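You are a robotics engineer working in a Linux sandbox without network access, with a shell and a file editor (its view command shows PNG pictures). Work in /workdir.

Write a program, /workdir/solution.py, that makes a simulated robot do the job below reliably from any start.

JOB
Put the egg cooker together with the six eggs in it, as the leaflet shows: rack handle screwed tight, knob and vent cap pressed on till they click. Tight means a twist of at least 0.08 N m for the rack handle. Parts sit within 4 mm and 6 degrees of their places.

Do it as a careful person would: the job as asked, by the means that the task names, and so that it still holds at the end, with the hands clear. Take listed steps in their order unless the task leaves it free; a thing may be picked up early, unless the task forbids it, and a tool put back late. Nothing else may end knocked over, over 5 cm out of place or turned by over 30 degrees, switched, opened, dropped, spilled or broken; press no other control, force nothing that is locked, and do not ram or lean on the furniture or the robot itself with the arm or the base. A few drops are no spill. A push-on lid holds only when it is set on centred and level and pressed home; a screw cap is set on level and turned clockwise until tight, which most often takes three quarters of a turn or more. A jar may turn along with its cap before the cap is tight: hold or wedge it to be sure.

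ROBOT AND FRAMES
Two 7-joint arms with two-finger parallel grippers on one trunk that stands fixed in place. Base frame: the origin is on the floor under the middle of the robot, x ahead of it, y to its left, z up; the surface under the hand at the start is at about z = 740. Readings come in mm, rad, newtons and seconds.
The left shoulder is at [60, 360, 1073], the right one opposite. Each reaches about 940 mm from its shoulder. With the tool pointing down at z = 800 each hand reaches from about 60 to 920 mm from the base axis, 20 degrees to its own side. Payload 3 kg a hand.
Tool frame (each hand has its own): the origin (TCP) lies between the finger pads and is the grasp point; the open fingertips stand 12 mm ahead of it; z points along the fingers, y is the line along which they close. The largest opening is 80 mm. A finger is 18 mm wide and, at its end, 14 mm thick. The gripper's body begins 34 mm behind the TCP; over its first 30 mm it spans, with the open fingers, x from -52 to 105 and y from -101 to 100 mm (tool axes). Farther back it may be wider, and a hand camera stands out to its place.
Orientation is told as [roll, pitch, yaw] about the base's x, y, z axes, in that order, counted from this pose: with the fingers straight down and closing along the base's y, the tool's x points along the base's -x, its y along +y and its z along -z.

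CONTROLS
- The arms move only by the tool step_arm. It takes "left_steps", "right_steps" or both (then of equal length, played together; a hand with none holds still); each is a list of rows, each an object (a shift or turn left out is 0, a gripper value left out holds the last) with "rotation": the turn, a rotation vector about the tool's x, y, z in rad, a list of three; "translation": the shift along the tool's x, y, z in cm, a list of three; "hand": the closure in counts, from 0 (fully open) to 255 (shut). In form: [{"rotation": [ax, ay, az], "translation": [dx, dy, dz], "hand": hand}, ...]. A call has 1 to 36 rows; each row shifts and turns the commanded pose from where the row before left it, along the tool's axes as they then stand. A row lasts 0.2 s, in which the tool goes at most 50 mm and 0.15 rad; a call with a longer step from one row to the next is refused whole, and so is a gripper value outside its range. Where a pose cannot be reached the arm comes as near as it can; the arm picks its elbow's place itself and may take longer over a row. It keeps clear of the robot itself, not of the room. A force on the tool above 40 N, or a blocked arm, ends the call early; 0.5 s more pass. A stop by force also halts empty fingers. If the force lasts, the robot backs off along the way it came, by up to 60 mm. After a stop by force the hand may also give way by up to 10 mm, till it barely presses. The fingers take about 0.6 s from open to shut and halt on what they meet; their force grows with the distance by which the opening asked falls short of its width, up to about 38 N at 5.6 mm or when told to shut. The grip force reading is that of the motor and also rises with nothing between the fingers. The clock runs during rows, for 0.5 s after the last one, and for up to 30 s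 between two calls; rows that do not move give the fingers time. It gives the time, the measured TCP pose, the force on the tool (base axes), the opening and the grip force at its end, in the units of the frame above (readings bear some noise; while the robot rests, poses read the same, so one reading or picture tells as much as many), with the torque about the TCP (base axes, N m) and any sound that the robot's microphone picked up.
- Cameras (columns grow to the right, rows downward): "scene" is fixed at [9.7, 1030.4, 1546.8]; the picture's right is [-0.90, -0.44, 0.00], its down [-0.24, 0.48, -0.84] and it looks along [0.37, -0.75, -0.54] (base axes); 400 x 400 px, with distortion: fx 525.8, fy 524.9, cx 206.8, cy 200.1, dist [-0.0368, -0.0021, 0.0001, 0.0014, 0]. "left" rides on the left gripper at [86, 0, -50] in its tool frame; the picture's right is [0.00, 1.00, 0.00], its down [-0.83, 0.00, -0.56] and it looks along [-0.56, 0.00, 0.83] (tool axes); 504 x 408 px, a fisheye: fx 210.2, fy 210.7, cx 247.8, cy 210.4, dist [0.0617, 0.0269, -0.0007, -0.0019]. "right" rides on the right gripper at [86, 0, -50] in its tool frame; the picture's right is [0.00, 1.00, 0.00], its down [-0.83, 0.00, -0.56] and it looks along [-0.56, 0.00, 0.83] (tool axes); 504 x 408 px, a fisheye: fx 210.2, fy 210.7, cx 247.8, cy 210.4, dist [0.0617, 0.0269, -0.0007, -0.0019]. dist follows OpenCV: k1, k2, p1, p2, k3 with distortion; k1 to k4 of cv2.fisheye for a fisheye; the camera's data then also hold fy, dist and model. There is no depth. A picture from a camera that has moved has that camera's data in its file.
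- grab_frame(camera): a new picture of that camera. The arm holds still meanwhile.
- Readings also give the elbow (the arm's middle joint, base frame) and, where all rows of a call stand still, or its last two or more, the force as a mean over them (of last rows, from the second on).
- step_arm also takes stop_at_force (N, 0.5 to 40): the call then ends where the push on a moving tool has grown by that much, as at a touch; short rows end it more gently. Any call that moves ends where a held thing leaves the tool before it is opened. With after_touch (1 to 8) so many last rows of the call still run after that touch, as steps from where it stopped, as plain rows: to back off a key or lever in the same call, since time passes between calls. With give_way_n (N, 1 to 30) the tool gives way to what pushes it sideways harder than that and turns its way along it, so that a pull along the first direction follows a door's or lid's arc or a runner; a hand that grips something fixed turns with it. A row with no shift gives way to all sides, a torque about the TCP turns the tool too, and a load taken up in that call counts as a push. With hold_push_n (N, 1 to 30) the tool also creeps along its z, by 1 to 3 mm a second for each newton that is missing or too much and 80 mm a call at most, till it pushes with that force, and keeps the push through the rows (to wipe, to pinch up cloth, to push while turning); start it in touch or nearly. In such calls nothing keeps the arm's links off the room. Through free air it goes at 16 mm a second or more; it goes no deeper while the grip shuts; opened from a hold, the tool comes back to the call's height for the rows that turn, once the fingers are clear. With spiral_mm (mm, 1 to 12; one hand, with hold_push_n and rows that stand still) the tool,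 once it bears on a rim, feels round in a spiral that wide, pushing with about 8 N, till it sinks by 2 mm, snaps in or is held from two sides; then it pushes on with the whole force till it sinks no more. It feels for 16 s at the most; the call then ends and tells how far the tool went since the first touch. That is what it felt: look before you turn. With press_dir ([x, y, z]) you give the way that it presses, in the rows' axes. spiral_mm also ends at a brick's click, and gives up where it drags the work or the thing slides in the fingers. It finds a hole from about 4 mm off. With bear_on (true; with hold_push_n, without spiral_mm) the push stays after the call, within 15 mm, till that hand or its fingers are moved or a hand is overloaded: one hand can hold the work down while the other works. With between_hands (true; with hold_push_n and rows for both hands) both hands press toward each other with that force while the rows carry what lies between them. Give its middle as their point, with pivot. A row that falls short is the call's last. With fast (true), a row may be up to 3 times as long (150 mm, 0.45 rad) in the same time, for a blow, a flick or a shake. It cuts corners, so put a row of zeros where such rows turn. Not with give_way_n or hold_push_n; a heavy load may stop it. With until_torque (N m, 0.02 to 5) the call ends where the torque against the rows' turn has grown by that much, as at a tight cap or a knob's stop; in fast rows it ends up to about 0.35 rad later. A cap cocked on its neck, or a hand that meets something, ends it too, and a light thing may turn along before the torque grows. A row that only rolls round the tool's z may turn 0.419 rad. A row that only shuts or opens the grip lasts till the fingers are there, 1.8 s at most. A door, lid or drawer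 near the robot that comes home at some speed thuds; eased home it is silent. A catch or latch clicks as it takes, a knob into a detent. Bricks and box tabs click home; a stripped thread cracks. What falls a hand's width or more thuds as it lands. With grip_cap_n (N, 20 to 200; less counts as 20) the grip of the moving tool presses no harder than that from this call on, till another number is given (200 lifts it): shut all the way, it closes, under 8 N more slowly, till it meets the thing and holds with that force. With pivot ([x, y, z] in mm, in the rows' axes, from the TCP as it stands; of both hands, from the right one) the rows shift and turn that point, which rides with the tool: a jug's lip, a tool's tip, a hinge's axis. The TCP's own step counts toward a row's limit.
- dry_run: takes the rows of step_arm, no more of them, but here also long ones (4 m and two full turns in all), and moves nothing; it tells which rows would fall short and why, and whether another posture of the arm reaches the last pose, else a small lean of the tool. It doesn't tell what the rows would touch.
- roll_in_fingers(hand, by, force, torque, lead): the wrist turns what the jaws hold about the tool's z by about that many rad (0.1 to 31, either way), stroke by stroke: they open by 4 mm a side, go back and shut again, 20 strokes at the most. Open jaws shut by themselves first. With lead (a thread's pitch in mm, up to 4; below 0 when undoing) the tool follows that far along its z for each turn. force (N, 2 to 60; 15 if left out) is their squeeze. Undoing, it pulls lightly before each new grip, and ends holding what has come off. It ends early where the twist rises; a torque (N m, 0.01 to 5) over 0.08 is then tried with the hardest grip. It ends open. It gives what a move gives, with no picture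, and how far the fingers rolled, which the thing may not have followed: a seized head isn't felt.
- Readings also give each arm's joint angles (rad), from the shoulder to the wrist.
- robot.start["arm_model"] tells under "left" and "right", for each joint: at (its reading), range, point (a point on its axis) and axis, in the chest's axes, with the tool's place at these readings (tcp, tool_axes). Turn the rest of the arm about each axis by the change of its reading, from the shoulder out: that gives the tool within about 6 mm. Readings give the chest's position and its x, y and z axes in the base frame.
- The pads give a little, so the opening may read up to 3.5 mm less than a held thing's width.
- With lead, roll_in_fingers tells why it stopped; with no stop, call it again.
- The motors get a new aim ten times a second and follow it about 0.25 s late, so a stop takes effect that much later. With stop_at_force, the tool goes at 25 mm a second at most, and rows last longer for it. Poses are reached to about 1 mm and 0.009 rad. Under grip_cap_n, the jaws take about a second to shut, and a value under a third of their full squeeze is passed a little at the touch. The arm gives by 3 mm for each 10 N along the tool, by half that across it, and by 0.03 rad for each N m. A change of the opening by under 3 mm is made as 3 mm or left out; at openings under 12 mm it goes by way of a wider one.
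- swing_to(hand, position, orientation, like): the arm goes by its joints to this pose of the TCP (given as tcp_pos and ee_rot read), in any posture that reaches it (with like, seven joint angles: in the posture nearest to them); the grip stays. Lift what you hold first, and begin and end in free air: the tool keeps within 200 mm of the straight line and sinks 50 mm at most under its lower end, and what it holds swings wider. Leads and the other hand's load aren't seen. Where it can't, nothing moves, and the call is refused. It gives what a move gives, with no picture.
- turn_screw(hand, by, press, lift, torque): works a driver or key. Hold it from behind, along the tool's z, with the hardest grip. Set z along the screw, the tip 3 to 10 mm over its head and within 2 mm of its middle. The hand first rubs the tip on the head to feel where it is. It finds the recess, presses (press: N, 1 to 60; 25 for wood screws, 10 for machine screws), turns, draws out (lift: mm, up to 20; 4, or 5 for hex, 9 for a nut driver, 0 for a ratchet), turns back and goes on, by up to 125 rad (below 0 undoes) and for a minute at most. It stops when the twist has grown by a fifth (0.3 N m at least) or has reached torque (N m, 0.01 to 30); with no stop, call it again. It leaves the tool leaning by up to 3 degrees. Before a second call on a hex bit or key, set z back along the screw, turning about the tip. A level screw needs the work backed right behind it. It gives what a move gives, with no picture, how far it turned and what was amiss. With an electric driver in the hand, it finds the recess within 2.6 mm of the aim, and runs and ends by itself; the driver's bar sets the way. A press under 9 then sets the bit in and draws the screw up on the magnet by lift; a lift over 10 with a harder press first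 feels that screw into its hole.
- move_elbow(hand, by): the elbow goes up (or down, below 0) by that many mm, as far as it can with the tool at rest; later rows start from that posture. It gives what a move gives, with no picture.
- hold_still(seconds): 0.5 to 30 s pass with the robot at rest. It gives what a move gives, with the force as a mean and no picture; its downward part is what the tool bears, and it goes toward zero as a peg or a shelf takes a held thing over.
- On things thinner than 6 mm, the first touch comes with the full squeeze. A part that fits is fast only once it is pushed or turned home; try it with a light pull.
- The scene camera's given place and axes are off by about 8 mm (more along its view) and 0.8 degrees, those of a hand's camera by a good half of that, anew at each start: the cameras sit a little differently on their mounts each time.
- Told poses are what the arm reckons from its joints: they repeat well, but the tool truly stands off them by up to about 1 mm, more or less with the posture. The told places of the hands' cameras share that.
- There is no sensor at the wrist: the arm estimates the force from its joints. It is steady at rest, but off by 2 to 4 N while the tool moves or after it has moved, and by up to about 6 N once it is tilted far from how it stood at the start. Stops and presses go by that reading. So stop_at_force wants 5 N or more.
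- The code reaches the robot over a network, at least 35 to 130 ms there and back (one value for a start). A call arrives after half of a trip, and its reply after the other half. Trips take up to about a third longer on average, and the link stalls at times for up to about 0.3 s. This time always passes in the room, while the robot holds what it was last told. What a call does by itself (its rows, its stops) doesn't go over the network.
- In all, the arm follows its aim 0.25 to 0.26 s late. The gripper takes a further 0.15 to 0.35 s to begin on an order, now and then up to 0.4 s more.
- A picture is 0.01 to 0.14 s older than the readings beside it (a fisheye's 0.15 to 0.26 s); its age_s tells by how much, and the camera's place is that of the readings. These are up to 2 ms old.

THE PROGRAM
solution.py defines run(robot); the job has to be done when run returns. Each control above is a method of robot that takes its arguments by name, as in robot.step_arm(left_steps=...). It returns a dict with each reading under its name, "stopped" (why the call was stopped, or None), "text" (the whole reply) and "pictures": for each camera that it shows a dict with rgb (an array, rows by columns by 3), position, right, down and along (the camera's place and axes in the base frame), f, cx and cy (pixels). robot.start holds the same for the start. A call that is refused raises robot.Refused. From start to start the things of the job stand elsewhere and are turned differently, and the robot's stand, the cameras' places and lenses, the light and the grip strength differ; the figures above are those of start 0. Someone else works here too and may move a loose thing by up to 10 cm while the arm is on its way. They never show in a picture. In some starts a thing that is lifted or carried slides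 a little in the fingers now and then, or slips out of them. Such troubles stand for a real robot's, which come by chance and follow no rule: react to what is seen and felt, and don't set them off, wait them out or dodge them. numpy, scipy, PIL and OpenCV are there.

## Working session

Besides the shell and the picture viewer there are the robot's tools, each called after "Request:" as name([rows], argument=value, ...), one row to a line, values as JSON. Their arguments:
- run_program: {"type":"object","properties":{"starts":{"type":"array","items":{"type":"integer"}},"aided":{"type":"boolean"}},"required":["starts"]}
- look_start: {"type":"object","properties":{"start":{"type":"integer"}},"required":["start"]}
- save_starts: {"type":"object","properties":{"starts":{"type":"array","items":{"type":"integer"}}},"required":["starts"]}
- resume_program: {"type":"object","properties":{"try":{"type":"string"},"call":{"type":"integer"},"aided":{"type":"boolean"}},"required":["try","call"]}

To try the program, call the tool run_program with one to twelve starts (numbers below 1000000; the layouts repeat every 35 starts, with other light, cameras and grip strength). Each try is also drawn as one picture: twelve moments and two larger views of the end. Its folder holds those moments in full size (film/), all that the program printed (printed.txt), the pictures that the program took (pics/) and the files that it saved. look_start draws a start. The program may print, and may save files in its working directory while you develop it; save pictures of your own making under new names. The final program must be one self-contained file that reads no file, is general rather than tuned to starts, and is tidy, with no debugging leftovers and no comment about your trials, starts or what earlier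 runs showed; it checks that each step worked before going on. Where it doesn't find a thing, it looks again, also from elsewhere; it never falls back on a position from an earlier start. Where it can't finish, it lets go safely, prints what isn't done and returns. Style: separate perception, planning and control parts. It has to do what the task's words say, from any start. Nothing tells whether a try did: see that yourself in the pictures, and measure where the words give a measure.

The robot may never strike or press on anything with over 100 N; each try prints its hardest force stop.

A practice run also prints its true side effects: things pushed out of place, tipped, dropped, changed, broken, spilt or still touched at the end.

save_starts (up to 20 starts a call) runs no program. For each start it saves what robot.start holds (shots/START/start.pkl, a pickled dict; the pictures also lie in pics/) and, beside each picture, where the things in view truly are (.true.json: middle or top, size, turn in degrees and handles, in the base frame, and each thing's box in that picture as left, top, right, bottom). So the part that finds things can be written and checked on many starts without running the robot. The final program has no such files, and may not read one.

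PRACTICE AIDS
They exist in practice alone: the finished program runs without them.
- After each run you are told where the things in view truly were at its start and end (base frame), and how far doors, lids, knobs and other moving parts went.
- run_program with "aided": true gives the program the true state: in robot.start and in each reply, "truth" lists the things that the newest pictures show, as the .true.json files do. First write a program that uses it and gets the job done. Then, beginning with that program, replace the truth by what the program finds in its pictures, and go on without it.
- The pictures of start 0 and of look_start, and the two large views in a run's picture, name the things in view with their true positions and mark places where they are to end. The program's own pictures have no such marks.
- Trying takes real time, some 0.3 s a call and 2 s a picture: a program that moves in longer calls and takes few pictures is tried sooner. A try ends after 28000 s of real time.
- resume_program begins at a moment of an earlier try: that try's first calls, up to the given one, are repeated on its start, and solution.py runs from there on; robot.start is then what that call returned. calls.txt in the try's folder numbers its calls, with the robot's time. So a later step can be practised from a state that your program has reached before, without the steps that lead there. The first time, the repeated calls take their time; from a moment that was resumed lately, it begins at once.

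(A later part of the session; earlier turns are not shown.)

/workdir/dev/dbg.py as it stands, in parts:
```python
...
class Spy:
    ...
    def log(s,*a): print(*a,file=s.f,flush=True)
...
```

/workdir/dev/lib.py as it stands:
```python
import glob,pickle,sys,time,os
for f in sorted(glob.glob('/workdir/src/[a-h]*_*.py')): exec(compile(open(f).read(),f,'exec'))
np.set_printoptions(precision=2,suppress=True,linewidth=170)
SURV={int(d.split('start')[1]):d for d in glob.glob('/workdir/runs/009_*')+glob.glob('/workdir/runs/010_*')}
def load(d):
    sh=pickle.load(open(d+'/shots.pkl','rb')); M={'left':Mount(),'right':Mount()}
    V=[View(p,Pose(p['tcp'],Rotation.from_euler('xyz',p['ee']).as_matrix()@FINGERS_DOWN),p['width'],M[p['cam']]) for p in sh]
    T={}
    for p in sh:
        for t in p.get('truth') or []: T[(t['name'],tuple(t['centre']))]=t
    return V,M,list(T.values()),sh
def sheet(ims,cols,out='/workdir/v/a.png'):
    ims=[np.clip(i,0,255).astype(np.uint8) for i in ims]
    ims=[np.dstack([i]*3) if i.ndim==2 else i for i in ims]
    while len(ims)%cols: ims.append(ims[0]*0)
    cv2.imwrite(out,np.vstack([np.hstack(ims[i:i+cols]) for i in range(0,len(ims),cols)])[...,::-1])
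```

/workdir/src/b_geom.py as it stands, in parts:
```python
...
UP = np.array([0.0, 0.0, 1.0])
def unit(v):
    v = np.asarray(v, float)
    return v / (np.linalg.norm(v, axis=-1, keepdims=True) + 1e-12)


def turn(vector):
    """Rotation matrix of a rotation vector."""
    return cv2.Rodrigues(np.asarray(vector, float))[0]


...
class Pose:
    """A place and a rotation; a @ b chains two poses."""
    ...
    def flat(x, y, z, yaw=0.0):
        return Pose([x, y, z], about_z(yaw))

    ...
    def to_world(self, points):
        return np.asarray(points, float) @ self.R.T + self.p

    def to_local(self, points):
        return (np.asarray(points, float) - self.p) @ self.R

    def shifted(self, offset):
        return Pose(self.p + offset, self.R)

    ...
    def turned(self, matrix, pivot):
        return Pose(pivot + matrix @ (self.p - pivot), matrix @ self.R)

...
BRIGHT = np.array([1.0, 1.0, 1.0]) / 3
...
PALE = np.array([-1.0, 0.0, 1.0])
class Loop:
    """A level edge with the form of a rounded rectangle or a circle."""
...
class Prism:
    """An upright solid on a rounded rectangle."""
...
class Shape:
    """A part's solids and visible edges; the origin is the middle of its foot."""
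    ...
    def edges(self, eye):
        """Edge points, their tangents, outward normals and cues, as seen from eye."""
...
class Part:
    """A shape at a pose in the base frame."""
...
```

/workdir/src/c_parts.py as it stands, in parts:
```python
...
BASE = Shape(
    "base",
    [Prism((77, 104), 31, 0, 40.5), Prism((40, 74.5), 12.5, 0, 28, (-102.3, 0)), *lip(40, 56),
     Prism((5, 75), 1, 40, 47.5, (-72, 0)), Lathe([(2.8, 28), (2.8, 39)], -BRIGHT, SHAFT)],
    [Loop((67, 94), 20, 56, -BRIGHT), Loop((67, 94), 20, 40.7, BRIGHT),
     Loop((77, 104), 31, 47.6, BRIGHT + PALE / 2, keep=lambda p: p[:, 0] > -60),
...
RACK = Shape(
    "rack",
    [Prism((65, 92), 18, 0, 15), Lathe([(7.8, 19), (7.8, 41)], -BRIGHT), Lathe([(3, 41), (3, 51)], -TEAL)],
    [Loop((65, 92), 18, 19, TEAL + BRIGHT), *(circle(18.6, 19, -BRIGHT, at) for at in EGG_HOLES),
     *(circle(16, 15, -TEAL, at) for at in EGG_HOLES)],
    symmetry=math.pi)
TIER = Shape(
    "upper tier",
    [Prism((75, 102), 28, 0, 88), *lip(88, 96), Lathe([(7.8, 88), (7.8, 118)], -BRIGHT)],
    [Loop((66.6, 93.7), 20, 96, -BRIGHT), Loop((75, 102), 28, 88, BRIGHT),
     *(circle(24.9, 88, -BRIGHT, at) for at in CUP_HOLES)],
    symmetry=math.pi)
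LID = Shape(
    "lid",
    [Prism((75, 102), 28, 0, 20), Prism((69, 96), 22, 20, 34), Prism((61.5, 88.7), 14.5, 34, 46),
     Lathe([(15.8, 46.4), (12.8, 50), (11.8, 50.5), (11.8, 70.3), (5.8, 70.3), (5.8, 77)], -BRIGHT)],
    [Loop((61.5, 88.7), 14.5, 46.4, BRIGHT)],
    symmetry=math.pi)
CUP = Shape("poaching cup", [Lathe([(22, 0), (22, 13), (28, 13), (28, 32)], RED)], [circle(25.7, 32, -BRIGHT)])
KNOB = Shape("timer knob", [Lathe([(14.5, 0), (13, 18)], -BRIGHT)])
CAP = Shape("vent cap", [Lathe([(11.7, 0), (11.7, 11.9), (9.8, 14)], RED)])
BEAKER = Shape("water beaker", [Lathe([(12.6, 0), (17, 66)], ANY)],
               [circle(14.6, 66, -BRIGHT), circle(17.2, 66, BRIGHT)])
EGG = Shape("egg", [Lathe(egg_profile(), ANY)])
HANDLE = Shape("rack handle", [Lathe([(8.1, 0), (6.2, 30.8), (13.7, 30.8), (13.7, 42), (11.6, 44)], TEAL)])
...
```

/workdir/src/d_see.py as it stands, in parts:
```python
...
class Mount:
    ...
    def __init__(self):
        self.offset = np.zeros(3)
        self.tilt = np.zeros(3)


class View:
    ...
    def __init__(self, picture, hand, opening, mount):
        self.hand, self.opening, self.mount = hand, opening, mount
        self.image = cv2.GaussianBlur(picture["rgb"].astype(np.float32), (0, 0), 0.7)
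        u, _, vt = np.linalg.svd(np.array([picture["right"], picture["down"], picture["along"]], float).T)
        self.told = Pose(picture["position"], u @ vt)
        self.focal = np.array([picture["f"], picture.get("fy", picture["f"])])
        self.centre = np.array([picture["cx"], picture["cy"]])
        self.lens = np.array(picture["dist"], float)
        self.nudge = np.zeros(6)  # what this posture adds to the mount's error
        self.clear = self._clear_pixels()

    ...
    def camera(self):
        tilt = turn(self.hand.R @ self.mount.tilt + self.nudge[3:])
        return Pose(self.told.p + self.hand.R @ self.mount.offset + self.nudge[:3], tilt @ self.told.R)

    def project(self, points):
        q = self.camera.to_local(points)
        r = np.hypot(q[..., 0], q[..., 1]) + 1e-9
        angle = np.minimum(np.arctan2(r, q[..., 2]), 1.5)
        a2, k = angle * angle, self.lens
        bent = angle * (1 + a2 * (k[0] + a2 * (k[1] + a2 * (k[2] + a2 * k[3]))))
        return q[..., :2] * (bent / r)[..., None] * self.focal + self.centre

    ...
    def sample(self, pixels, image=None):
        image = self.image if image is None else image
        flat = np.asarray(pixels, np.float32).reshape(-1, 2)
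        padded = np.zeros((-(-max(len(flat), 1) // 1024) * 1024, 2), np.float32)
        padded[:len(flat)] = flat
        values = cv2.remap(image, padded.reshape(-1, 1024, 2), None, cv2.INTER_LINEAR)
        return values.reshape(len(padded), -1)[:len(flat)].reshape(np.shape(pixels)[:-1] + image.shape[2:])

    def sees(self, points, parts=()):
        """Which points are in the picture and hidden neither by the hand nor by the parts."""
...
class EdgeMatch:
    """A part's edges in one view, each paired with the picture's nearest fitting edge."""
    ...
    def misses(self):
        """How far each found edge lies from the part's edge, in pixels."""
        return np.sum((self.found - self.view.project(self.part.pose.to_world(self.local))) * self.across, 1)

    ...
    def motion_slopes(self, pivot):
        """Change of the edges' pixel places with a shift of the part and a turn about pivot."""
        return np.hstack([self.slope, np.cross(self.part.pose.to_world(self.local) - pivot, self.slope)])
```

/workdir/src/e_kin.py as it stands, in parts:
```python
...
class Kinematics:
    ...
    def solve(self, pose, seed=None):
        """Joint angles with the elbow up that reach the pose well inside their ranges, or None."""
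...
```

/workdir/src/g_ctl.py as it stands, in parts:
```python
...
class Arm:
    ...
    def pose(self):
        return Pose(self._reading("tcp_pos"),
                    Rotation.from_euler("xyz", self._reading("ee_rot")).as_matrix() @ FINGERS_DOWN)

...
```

View /workdir/v/a.png

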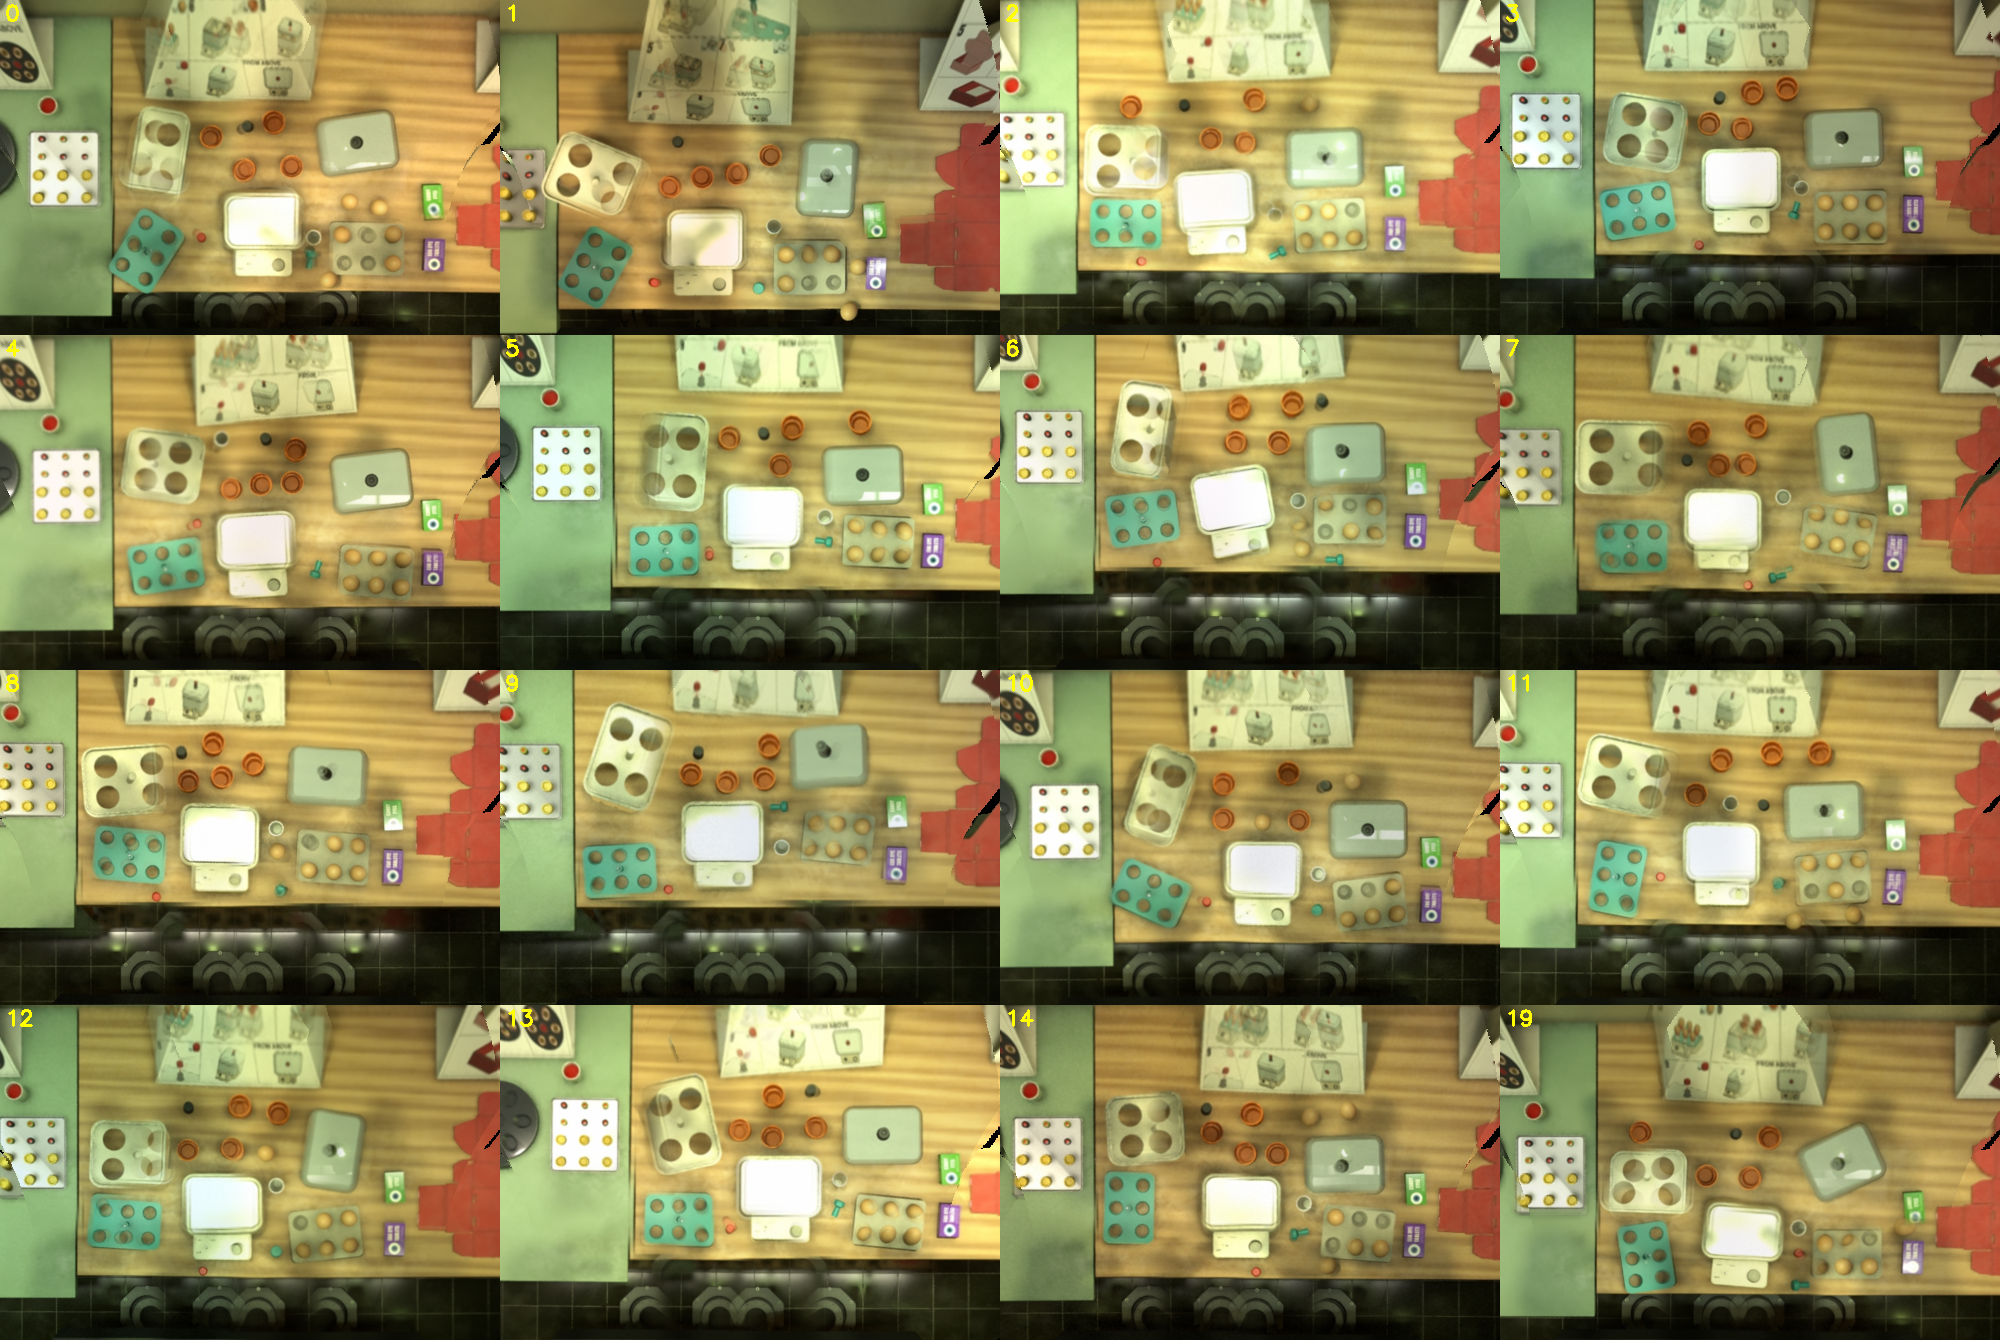

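```bash
cd /workdir; cat > src/d_see2.py <<'E'


def fit(views, parts, doubts, others=(), spans=(5, 3, 2), calibrate=False):
    """Shifts and turns the parts till their edges lie on the pictures' edges.

    A doubt is a 6 x 6 matrix whose columns are the shifts and turns that a part may plausibly be off by.
    With calibrate, the cameras' mounts are corrected as well.
    """
    mounts = list({id(view.mount): view.mount for view in views}.values()) if calibrate else []
    size = 6 * (len(parts) + len(mounts) + calibrate * len(views))
    taken = np.zeros(size)
    for span in spans:
        matches = [(i, j, EdgeMatch(view, part, [o for o in (*parts, *others) if o is not part], span))
                   for i, view in enumerate(views) for j, part in enumerate(parts) if view.faces(part.middle)]
        for tolerance in (span, span / 2):
            normal, pull = np.eye(size), -taken
            for i, j, match in matches:
                if match.count < 4:
                    continue
                blocks, slopes = [j], [match.motion_slopes(parts[j].middle) @ doubts[j]]
                if calibrate:
                    view = views[i]
                    moved = -match.motion_slopes(view.camera.p)
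                    blocks += [len(parts) + mounts.index(view.mount), len(parts) + len(mounts) + i]
                    slopes += [moved @ doubt(*MOUNT_DOUBT, axes=view.hand.R), moved @ doubt(*POSTURE_DOUBT)]
                index = (6 * np.array(blocks)[:, None] + np.arange(6)).ravel()
                slopes, weights = np.hstack(slopes), match.weights(tolerance) / 0.7 ** 2
                normal[np.ix_(index, index)] += slopes.T @ (slopes * weights[:, None])
                pull[index] += slopes.T @ (weights * match.misses())
            step = np.linalg.solve(normal, pull)
            taken += step
            steps = iter(step.reshape(-1, 6))
            for part, matrix in zip(parts, doubts):
                change = matrix @ next(steps)
                part.pose = part.pose.turned(turn(change[3:]), part.middle).shifted(change[:3])
            for mount in mounts:
                mount.error += doubt(*MOUNT_DOUBT) @ next(steps)
            for view, change in zip(views, steps):
                view.error += doubt(*POSTURE_DOUBT) @ change
    return normal


def doubt(shift, angle, axes=np.eye(3)):
    """How far a pose may be off along and about the given axes."""
    matrix = np.zeros((6, 6))
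    matrix[:3, :3], matrix[3:, 3:] = axes * shift, axes * angle
    return matrix


MOUNT_DOUBT, POSTURE_DOUBT = (3.0, 0.008), (0.5, 0.0015)
E
python3 - <<'E'
import re
s=open('/workdir/src/d_see.py').read()
s=s.replace("""        self.offset = np.zeros(3)
        self.tilt = np.zeros(3)
""","""        self.error = np.zeros(6)
""")
s=s.replace("""        self.nudge = np.zeros(6)  # what this posture adds to the mount's error
""","""        self.error = np.zeros(6)  # what this posture adds to the mount's error
""")
s=s.replace("""        tilt = turn(self.hand.R @ self.mount.tilt + self.nudge[3:])
        return Pose(self.told.p + self.hand.R @ self.mount.offset + self.nudge[:3], tilt @ self.told.R)
""","""        shift, tilt = self.mount.error.reshape(2, 3) @ self.hand.R.T + self.error.reshape(2, 3)
        return Pose(self.told.p + shift, turn(tilt) @ self.told.R)

    def faces(self, point):
        \"\"\"Whether the point is near enough, and far enough inside the field of view, to be measured.\"\"\"
        offset = self.told.to_local(point)
        return np.linalg.norm(offset) < 520 and unit(offset)[2] > 0.3
""")
open('/workdir/src/d_see.py','w').write(s)
E
cat >> dev/lib.py <<'E'
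def resting(shape,tilt):
    R=turn([0,tilt,0]); pts=(shape.skin-shape.middle)@R.T
    return Pose(-R@shape.middle-UP*pts[:,2].min(),R)
def true_parts(T):
    P=[]
    for t in T:
        n=t['name']; x,y,z=t['centre']; yaw=np.radians(t['yaw']+90)
        S={'egg cooker base':BASE,'egg rack':RACK,'upper tier':TIER,'cooker lid':LID,'poaching cup':CUP,'water beaker':BEAKER,'fresh egg':EGG,'rack handle':HANDLE}.get(n)
        if S is None or t['tilt']>5: continue
        p=Pose.flat(x,y,t['foot_top_z'][0],yaw)
        if S is BASE: p=p@Pose([32.5,0,0])
        P.append(Part(S,p))
    return P
E
cat > dev/t.py <<'E'
exec(open('/workdir/dev/lib.py').read())
out={}
for s in sorted(SURV):
    V,M,T,sh=load(SURV[s]); P=true_parts(T); P0=[p.middle for p in P]; t=time.time()
    N=fit(V,P,[doubt([5,5,.01],[0,0,.05]) for p in P],spans=(6,4,3,2,2),calibrate=True)
    d=np.array([p.middle for p in P])-P0
    C=np.linalg.inv(N); k=6*len(P); sd=np.sqrt(np.diag(C))[k:k+6]*np.diag(doubt(*MOUNT_DOUBT))
    print(s,'%.1fs'%(time.time()-t),'mean',d.mean(0)[:2],'sd',d.std(0)[:2],'L',M['left'].error*[1,1,1,57,57,57],'R',M['right'].error*[1,1,1,57,57,57],sd[:3])
    out[s]=([(p.shape.name,p.pose.p,p.pose.R) for p in P],{c:m.error for c,m in M.items()},[v.error for v in V])
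pickle.dump(out,open('dev/cal.pkl','wb'))
E
python3 dev/t.py
```

```text
0 3.1s mean [ 0.11 -0.78] sd [0.48 0.46] L [-3.03  0.21  2.67  0.14 -0.28 -0.43] R [-0.68  0.59  0.46 -0.34 -0.16 -0.74] [0.35 0.33 0.27]
1 3.1s mean [ 0.18 -1.06] sd [0.42 0.52] L [ 0.23 -1.38  4.    0.06 -0.11  0.08] R [-1.27 -0.85 -0.81 -0.48 -0.02 -0.54] [0.33 0.3  0.25]
2 3.3s mean [ 0.91 -0.59] sd [0.37 0.47] L [ 4.36 -1.06  2.46 -0.35 -0.07  0.06] R [-0.68  1.85  5.34 -0.02 -0.13 -0.06] [0.35 0.32 0.27]
3 3.3s mean [ 0.57 -0.65] sd [0.58 0.47] L [-4.28  1.82  5.64  0.04  0.14 -0.19] R [-1.74  3.51 -1.53  0.12  0.27  0.12] [0.35 0.32 0.28]
4 3.2s mean [0.54 0.35] sd [0.56 0.62] L [ 2.49  3.34 -4.41 -0.4  -0.23  0.55] R [0.97 5.42 0.68 0.19 0.11 0.29] [0.37 0.33 0.3 ]
5 3.1s mean [ 0.42 -0.82] sd [0.66 0.61] L [ 2.71 -1.68  2.42  0.11  0.15  0.23] R [-4.67 -0.07  5.64  0.21  0.26  0.13] [0.36 0.33 0.31]
6 2.6s mean [ 0.82 -0.92] sd [0.43 0.69] L [ 3.61 -0.8  -8.94  0.17  0.17 -0.01] R [-8.04  1.72  9.22  0.22  0.16 -0.3 ] [0.41 0.37 0.32]
7 2.9s mean [ 0.56 -0.59] sd [0.7  0.54] L [-6.61  6.46  8.91  0.12 -0.24 -0.16] R [-9.9  -0.97  0.38  0.14 -0.04  0.24] [0.39 0.33 0.29]
8 3.1s mean [ 0.6  -0.28] sd [0.71 0.59] L [ 7.6  -3.2  -5.33  0.25 -0.29  0.07] R [ 6.68 -0.28 -4.08  0.5  -0.69  0.39] [0.38 0.34 0.3 ]
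9 2.8s mean [ 1.46 -0.44] sd [0.63 0.74] L [-1.09  0.48  0.43  0.41 -0.47  0.16] R [-4.68  4.85  5.8  -0.03 -0.04 -0.03] [0.38 0.34 0.3 ]
10 3.1s mean [ 0.17 -0.2 ] sd [1.22 0.63] L [ 2.14  4.25  1.06 -0.24 -0.55  0.57] R [ 1.05 -0.12 -4.46  0.16 -0.02 -0.57] [0.36 0.33 0.3 ]
11 3.0s mean [ 1.05 -0.45] sd [0.56 0.59] L [-1.59  3.38  2.05  0.45 -0.35 -0.37] R [-2.31 -1.07  3.19  0.53 -0.62  0.02] [0.36 0.33 0.28]
12 3.6s mean [ 0.13 -0.31] sd [0.52 0.77] L [  8.68  -1.35 -13.3    0.35  -0.08  -0.13] R [ 0.66  0.32  1.05 -0.02 -0.19  0.29] [0.34 0.32 0.27]
13 3.1s mean [0.44 0.22] sd [0.33 0.76] L [  2.17   0.71 -10.18   0.63   0.14  -0.46] R [ 4.61 -2.73  0.59  0.01 -0.6  -0.03] [0.39 0.34 0.32]
14 3.1s mean [ 0.31 -0.82] sd [0.61 0.66] L [-0.03  1.29 -3.84  0.12  0.13  0.46] R [-0.42 -2.34  8.41 -0.13 -0.85 -0.31] [0.35 0.32 0.29]
19 3.1s mean [ 0.17 -1.96] sd [0.46 0.67] L [ 3.73  3.43 -5.67  0.41  0.28 -0.2 ] R [-1.61 -3.19  9.41  0.42  0.25  0.07] [0.34 0.31 0.27]
```

```bash
cd /workdir; cat >> dev/lib.py <<'E'
SH={s.name:s for s in (BASE,RACK,TIER,LID,CUP,KNOB,CAP,BEAKER,EGG,HANDLE)}
def calibrated(s):
    V,M,T,sh=load(SURV[s]); ps,ms,vs=pickle.load(open('/workdir/dev/cal.pkl','rb'))[s]
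    for c in M: M[c].error=ms[c].copy()
    for v,e in zip(V,vs): v.error=e.copy()
    return V,M,T,sh,[Part(SH[n],Pose(p,R)) for n,p,R in ps]
E
cat > dev/t.py <<'E'
exec(open('/workdir/dev/lib.py').read())
import collections
D=collections.defaultdict(list); W=[]
X,Y=np.meshgrid(np.arange(420,800,6.),np.arange(-450,350,6.)); G=np.column_stack([X.ravel(),Y.ravel(),X.ravel()*0+740])
def feat(c):
    l=np.log(c+12); return np.column_stack([l[:,0]-l[:,1],l[:,2]-l[:,1],l.mean(1)])
for s in sorted(SURV):
    V,M,T,sh,P=calibrated(s); ww=[]
    for v in V:
        f=feat(v.sample(v.project(G[v.sees(G)]))); m=np.median(f,0)
        for _ in range(10):
            w=np.exp(-0.5*(((f-m)/[.04,.08,.3])**2).sum(1)); m=w@f/w.sum()
        ww.append(m)
        for p in P:
            if unit(v.camera.p-p.middle)[2]<.7: continue
            q=p.pose.to_world(p.shape.skin); q=q[v.sees(q,P)]
            if len(q)>20: D[p.shape.name].append(np.median(feat(v.sample(v.project(q))),0)-m)
    ww=np.array(ww); print(s,ww[:5].mean(0),ww[:5].std(0),ww[5:].mean(0),ww[5:].std(0))
for k,v in D.items(): v=np.array(v); print(k,len(v),np.percentile(v,[2,50,98],axis=0).T.tolist() and np.percentile(v,[2,50,98],axis=0).T.ravel())
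E
python3 dev/t.py
cat > dev/t2.py <<'E'
exec(open('/workdir/dev/lib.py').read())
ims=[]
for s,i,c in ((19,5,(400,-380,750)),(19,9,(400,-300,750)),(1,5,(350,-200,750)),(1,9,(350,-200,750)),(6,7,(560,-230,750)),(11,5,(450,-220,750))):
    V,M,T,sh,P=calibrated(s); u=V[i].project(np.array([c]))[0].astype(int); im=cv2.getRectSubPix(sh[i]['rgb'],(200,150),(float(u[0]),float(u[1])))
    ims.append(cv2.resize(im,None,fx=3.2,fy=3.2,interpolation=cv2.INTER_CUBIC))
sheet(ims,3)
E
python3 dev/t2.py
```

```text
0 [ 0.14 -0.58  4.92] [0.   0.01 0.04] [ 0.19 -0.54  5.05] [0.05 0.07 0.09]
1 [ 0.25 -0.61  4.9 ] [0.   0.02 0.05] [ 0.12 -0.52  5.06] [0.01 0.02 0.04]
2 [ 0.06 -0.45  5.25] [0.09 0.13 0.09] [ 0.02 -0.42  5.22] [0.07 0.11 0.08]
3 [-0.01 -0.39  5.01] [0.09 0.11 0.09] [ 0.02 -0.38  4.92] [0.07 0.08 0.09]
4 [ 0.12 -0.51  5.07] [0.07 0.1  0.04] [ 0.14 -0.53  5.03] [0.06 0.08 0.07]
5 [-0.06 -0.38  5.07] [0.09 0.12 0.08] [ 0.01 -0.43  5.12] [0.07 0.1  0.07]
6 [ 0.04 -0.39  5.09] [0.08 0.12 0.09] [ 0.02 -0.43  5.1 ] [0.08 0.12 0.1 ]
7 [ 0.07 -0.5   4.95] [0.09 0.12 0.12] [ 0.09 -0.53  4.97] [0.07 0.09 0.06]
8 [ 0.09 -0.46  5.12] [0.09 0.14 0.14] [ 0.14 -0.56  5.03] [0.   0.01 0.02]
9 [ 0.12 -0.55  5.02] [0.01 0.01 0.02] [ 0.11 -0.52  5.02] [0.   0.01 0.04]
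10 [ 0.11 -0.51  5.02] [0.07 0.1  0.04] [ 0.04 -0.41  5.03] [0.08 0.11 0.12]
11 [ 0.04 -0.43  5.14] [0.09 0.13 0.08] [ 0.1  -0.53  5.05] [0.07 0.09 0.06]
12 [-0.02 -0.44  5.01] [0.1  0.13 0.08] [ 0.05 -0.51  4.99] [0.09 0.11 0.08]
13 [-0.02 -0.27  5.28] [0.01 0.04 0.12] [ 0.03 -0.39  5.26] [0.08 0.12 0.09]
14 [ 0.11 -0.46  4.97] [0.1  0.12 0.09] [ 0.04 -0.41  5.01] [0.09 0.11 0.13]
19 [ 0.11 -0.51  4.93] [0.08 0.12 0.09] [ 0.16 -0.57  4.99] [0.   0.01 0.06]
rack 87 [-0.81 -0.58 -0.34 -0.04  0.27  0.32 -0.46 -0.16  0.03]
upper tier 56 [-0.17 -0.13  0.05 -0.19  0.15  0.28 -0.29  0.09  0.33]
poaching cup 316 [ 0.22  0.33  0.54 -0.61 -0.26 -0.09 -0.82 -0.46 -0.19]
base 114 [-0.19 -0.14  0.04 -0.02  0.25  0.41 -0.01  0.28  0.44]
egg 442 [-0.05  0.01  0.21 -0.3  -0.02  0.07 -0.55 -0.09  0.09]
water beaker 97 [-0.14 -0.03  0.15 -0.23  0.06  0.28 -0.5  -0.24  0.24]
lid 56 [-0.22 -0.2  -0.02  0.    0.25  0.29 -0.15  0.04  0.17]
rack handle 33 [-0.58 -0.46 -0.26 -0.06  0.16  0.23 -0.4  -0.21 -0.06]
```

View /workdir/v/a.png

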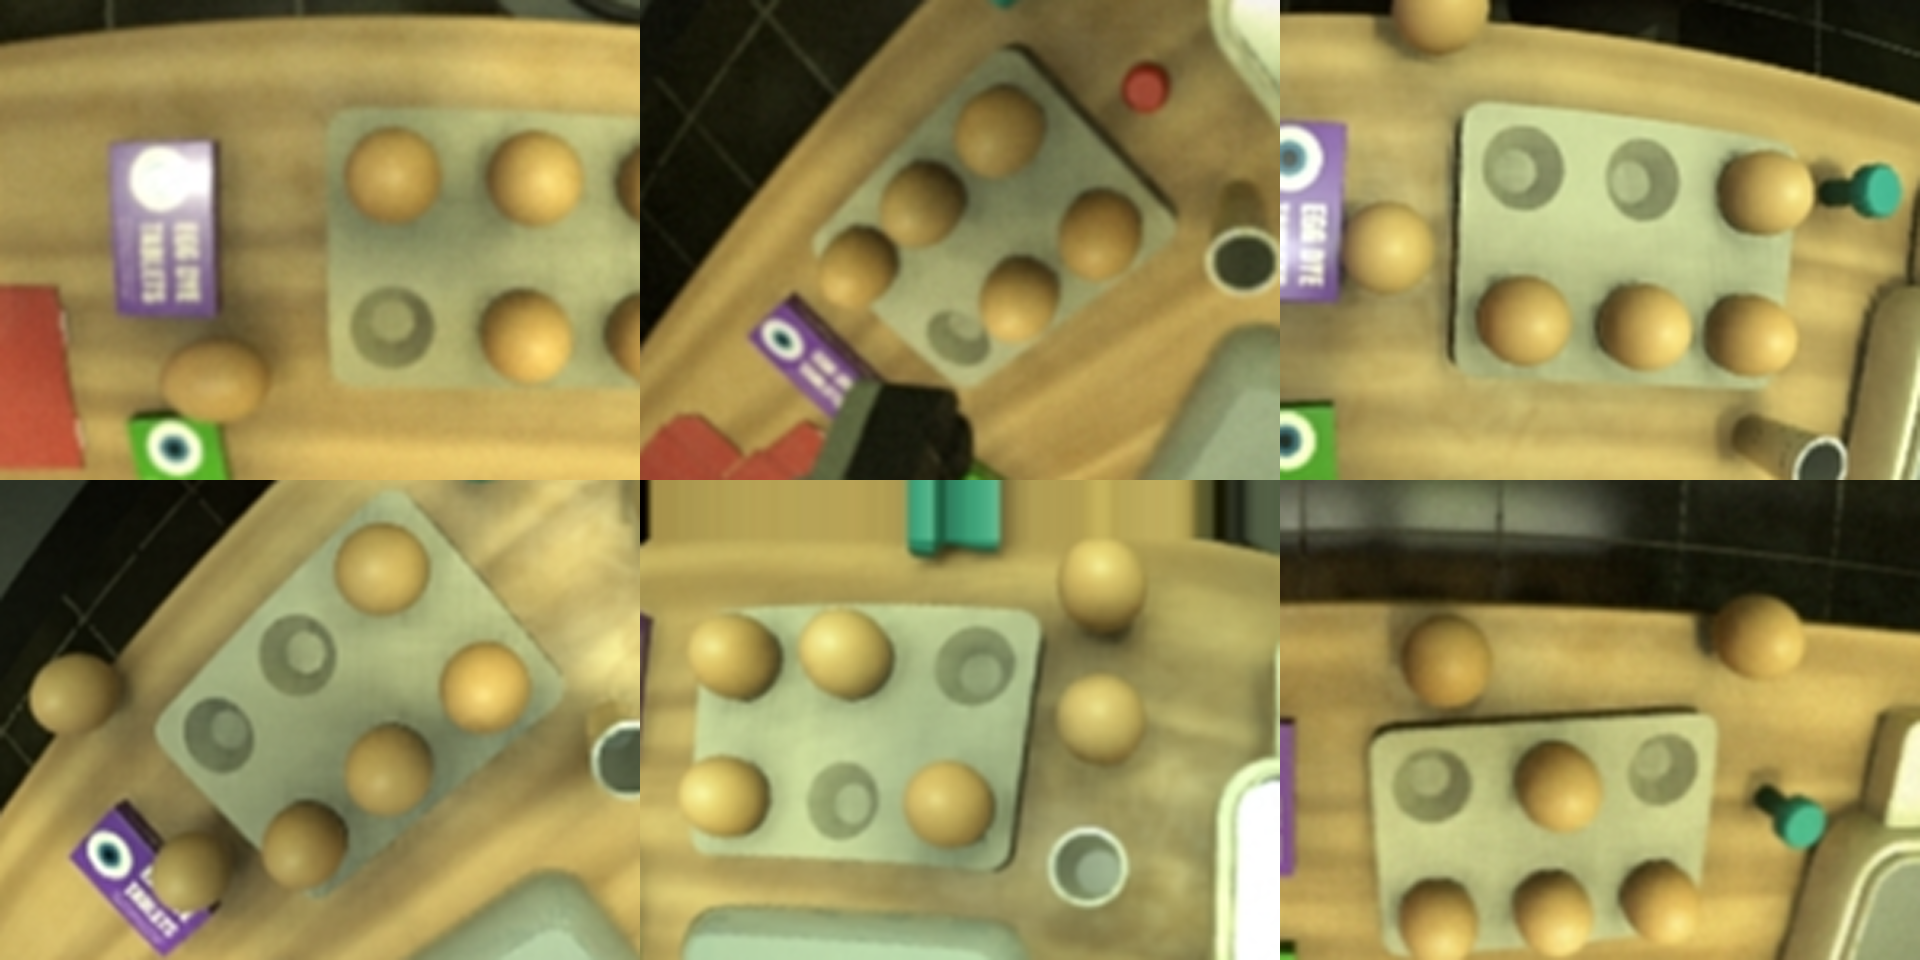

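```bash
cd /workdir; cat > dev/t.py <<'E'
exec(open('/workdir/dev/lib.py').read())
def sweep(V,P,x,y,zs,half=14,tilt=0):
    out=[]
    g=np.arange(-half,half+1,1.); X,Y=np.meshgrid(g,g)
    for z in zs:
        Q=np.column_stack([x+X.ravel(),y+Y.ravel(),740+z+X.ravel()*tilt]); ps=[]
        for v in V:
            if unit(v.camera.p-Q.mean(0))[2]<.7 or not v.sees(Q[::37],P).all(): continue
            a=v.sample(v.project(Q)); a=a-a.mean(0); ps.append(a.ravel()/np.linalg.norm(a))
        ps=np.array(ps); out.append((ps@ps.T).mean() if len(ps)>1 else 0)
    return zs[int(np.argmax(out))],round(max(out),2)
V,M,T,sh,P=calibrated(1)
zs=np.arange(0,40,.5)
# mosaic px -> x=1050-2.6*r, y=620-2.6*c
for n,(r,c) in dict(purple=(280,376),green=(228,375),trayhole=(283,310),trayhole2=(283,332),traycorner=(243,343)).items():
    print(n,sweep(V,P,1050-2.6*r,620-2.6*c,zs,20))
for x in (760,800,840):
    print('leaf',x,[sweep(V,P,x,y,np.arange(0,300,1.),20,1.73) for y in (-50,80,200)])
ims=[]
for i in (1,2,6,7):
    im=cv2.resize(sh[i]['rgb'],None,fx=1,fy=1); ims.append(im)
sheet(ims,4)
E
python3 dev/t.py
```

```text
purple (np.float64(17.0), np.float32(0.96))
green (np.float64(16.5), np.float32(0.95))
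trayhole (np.float64(18.5), np.float32(0.82))
trayhole2 (np.float64(19.0), np.float32(0.85))
traycorner (np.float64(0.0), 0)
leaf 760 [(np.float64(54.0), np.float32(0.94)), (np.float64(53.0), np.float32(0.97)), (np.float64(52.0), np.float32(0.94))]
leaf 800 [(np.float64(107.0), np.float32(0.83)), (np.float64(100.0), np.float32(0.46)), (np.float64(107.0), np.float32(0.78))]
leaf 840 [(np.float64(52.0), np.float32(0.58)), (np.float64(59.0), np.float32(0.44)), (np.float64(52.0), np.float32(0.71))]
```

View /workdir/v/a.png

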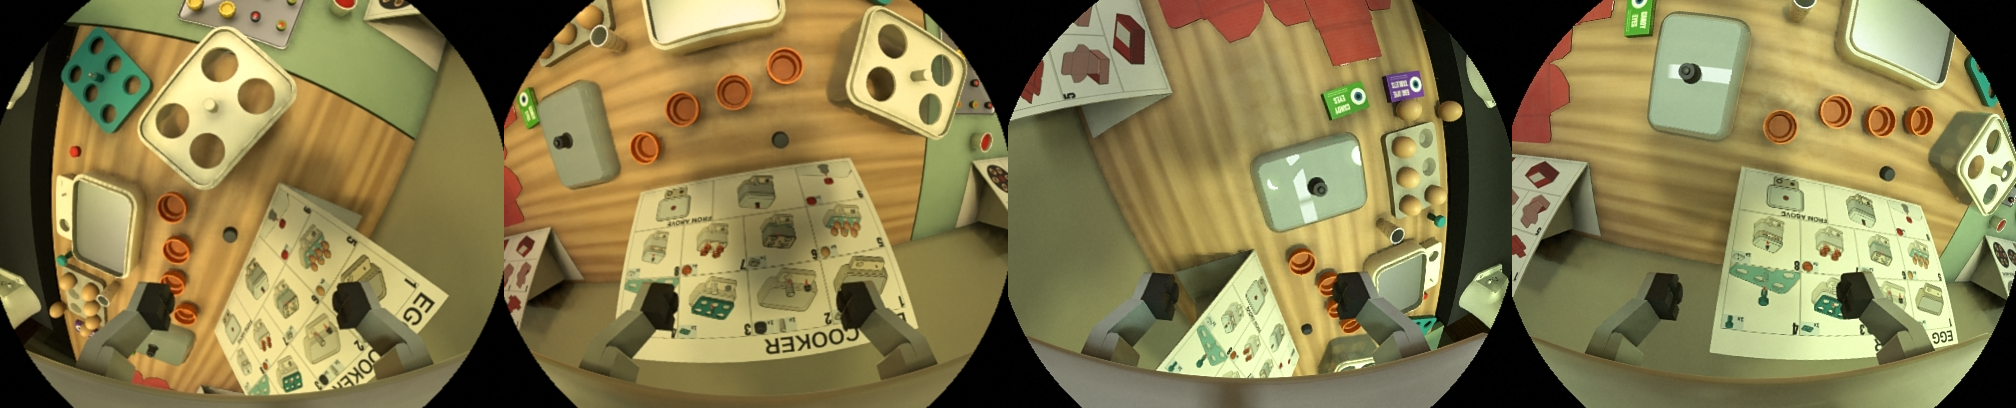

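```bash
cd /workdir; cat > dev/t.py <<'E'
exec(open('/workdir/dev/lib.py').read())
for s,x,y in ((1,722,70),(0,772,25),(19,768,0)):
  V,M,T,sh,P=calibrated(s); best=[]
  for hy in (190,194,198,202):
   for hx in (150,157,164):
    S=Shape('l',[Prism((hx,hy),1,-2,0,(hx,0))],[Loop((hx,hy),1,0,BRIGHT+PALE,(hx,0),spacing=8)])
    p=Part(S,Pose([x,y,740],turn([0,-np.radians(60),0])))
    fit(V,[p],[doubt(20,.1)],P,(12,10,8,6,4,3,2))
    ms=[EdgeMatch(v,p,P,2) for v in V if v.faces(p.middle)]; ms=[m for m in ms if m.count]
    best.append((sum(m.weights(1).sum() for m in ms)/sum(m.share.sum() for m in ms),hx,hy,p.pose.p,np.degrees(p.pose.tilt)))
  print(s,sorted(best,key=lambda b:-b[0])[:3])
E
python3 dev/t.py
```

```text
1 [(np.float64(0.6382738491887823), 164, 202, array([732.06,  70.86, 747.29]), np.float64(62.38162423480907)), (np.float64(0.6193643869547556), 164, 198, array([732.12,  66.81, 747.14]), np.float64(63.05951371035114)), (np.float64(0.619028813878896), 157, 190, array([732.18,  59.09, 746.92]), np.float64(66.20183061164694))]
0 [(np.float64(0.5202771277273167), 150, 202, array([761.4 ,  20.06, 695.69]), np.float64(59.931864421749026)), (np.float64(0.5192716277553354), 164, 202, array([761.46,  20.07, 695.44]), np.float64(59.99990730665786)), (np.float64(0.5180162100069541), 157, 202, array([761.43,  20.11, 695.53]), np.float64(59.97806197307348))]
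19 [(np.float64(0.21716147067845198), 150, 194, array([781.96, -44.79, 710.72]), np.float64(70.3067842497456)), (np.float64(0.2056200372467163), 164, 194, array([782.04, -44.7 , 711.2 ]), np.float64(70.31835927233234)), (np.float64(0.2036030451434386), 157, 194, array([782.7 , -46.52, 707.36]), np.float64(70.96193935398499))]
```

```bash
cd /workdir; cat > dev/t.py <<'E'
exec(open('/workdir/dev/lib.py').read())
# unwarp the leaflet's plane from several views
ims=[]
for s,x,y in ((1,729,70),(0,787,20)):
  V,M,T,sh,P=calibrated(s)
  p=Pose([x,y,740],turn([0,-np.radians(60),0]))
  A,B=np.meshgrid(np.arange(400,-40,-1.),np.arange(250,-250,-1.),indexing='ij')
  for i in (1,2,6,7):
    im=V[i].sample(V[i].project(p.to_world(np.dstack([A,B,A*0])))).clip(0,255).astype(np.uint8).copy()
    cv2.rectangle(im,(50,400),(450,100),(255,0,255),1); ims.append(im)
sheet(ims,4)
E
python3 dev/t.py
```

```text
(no output)
```

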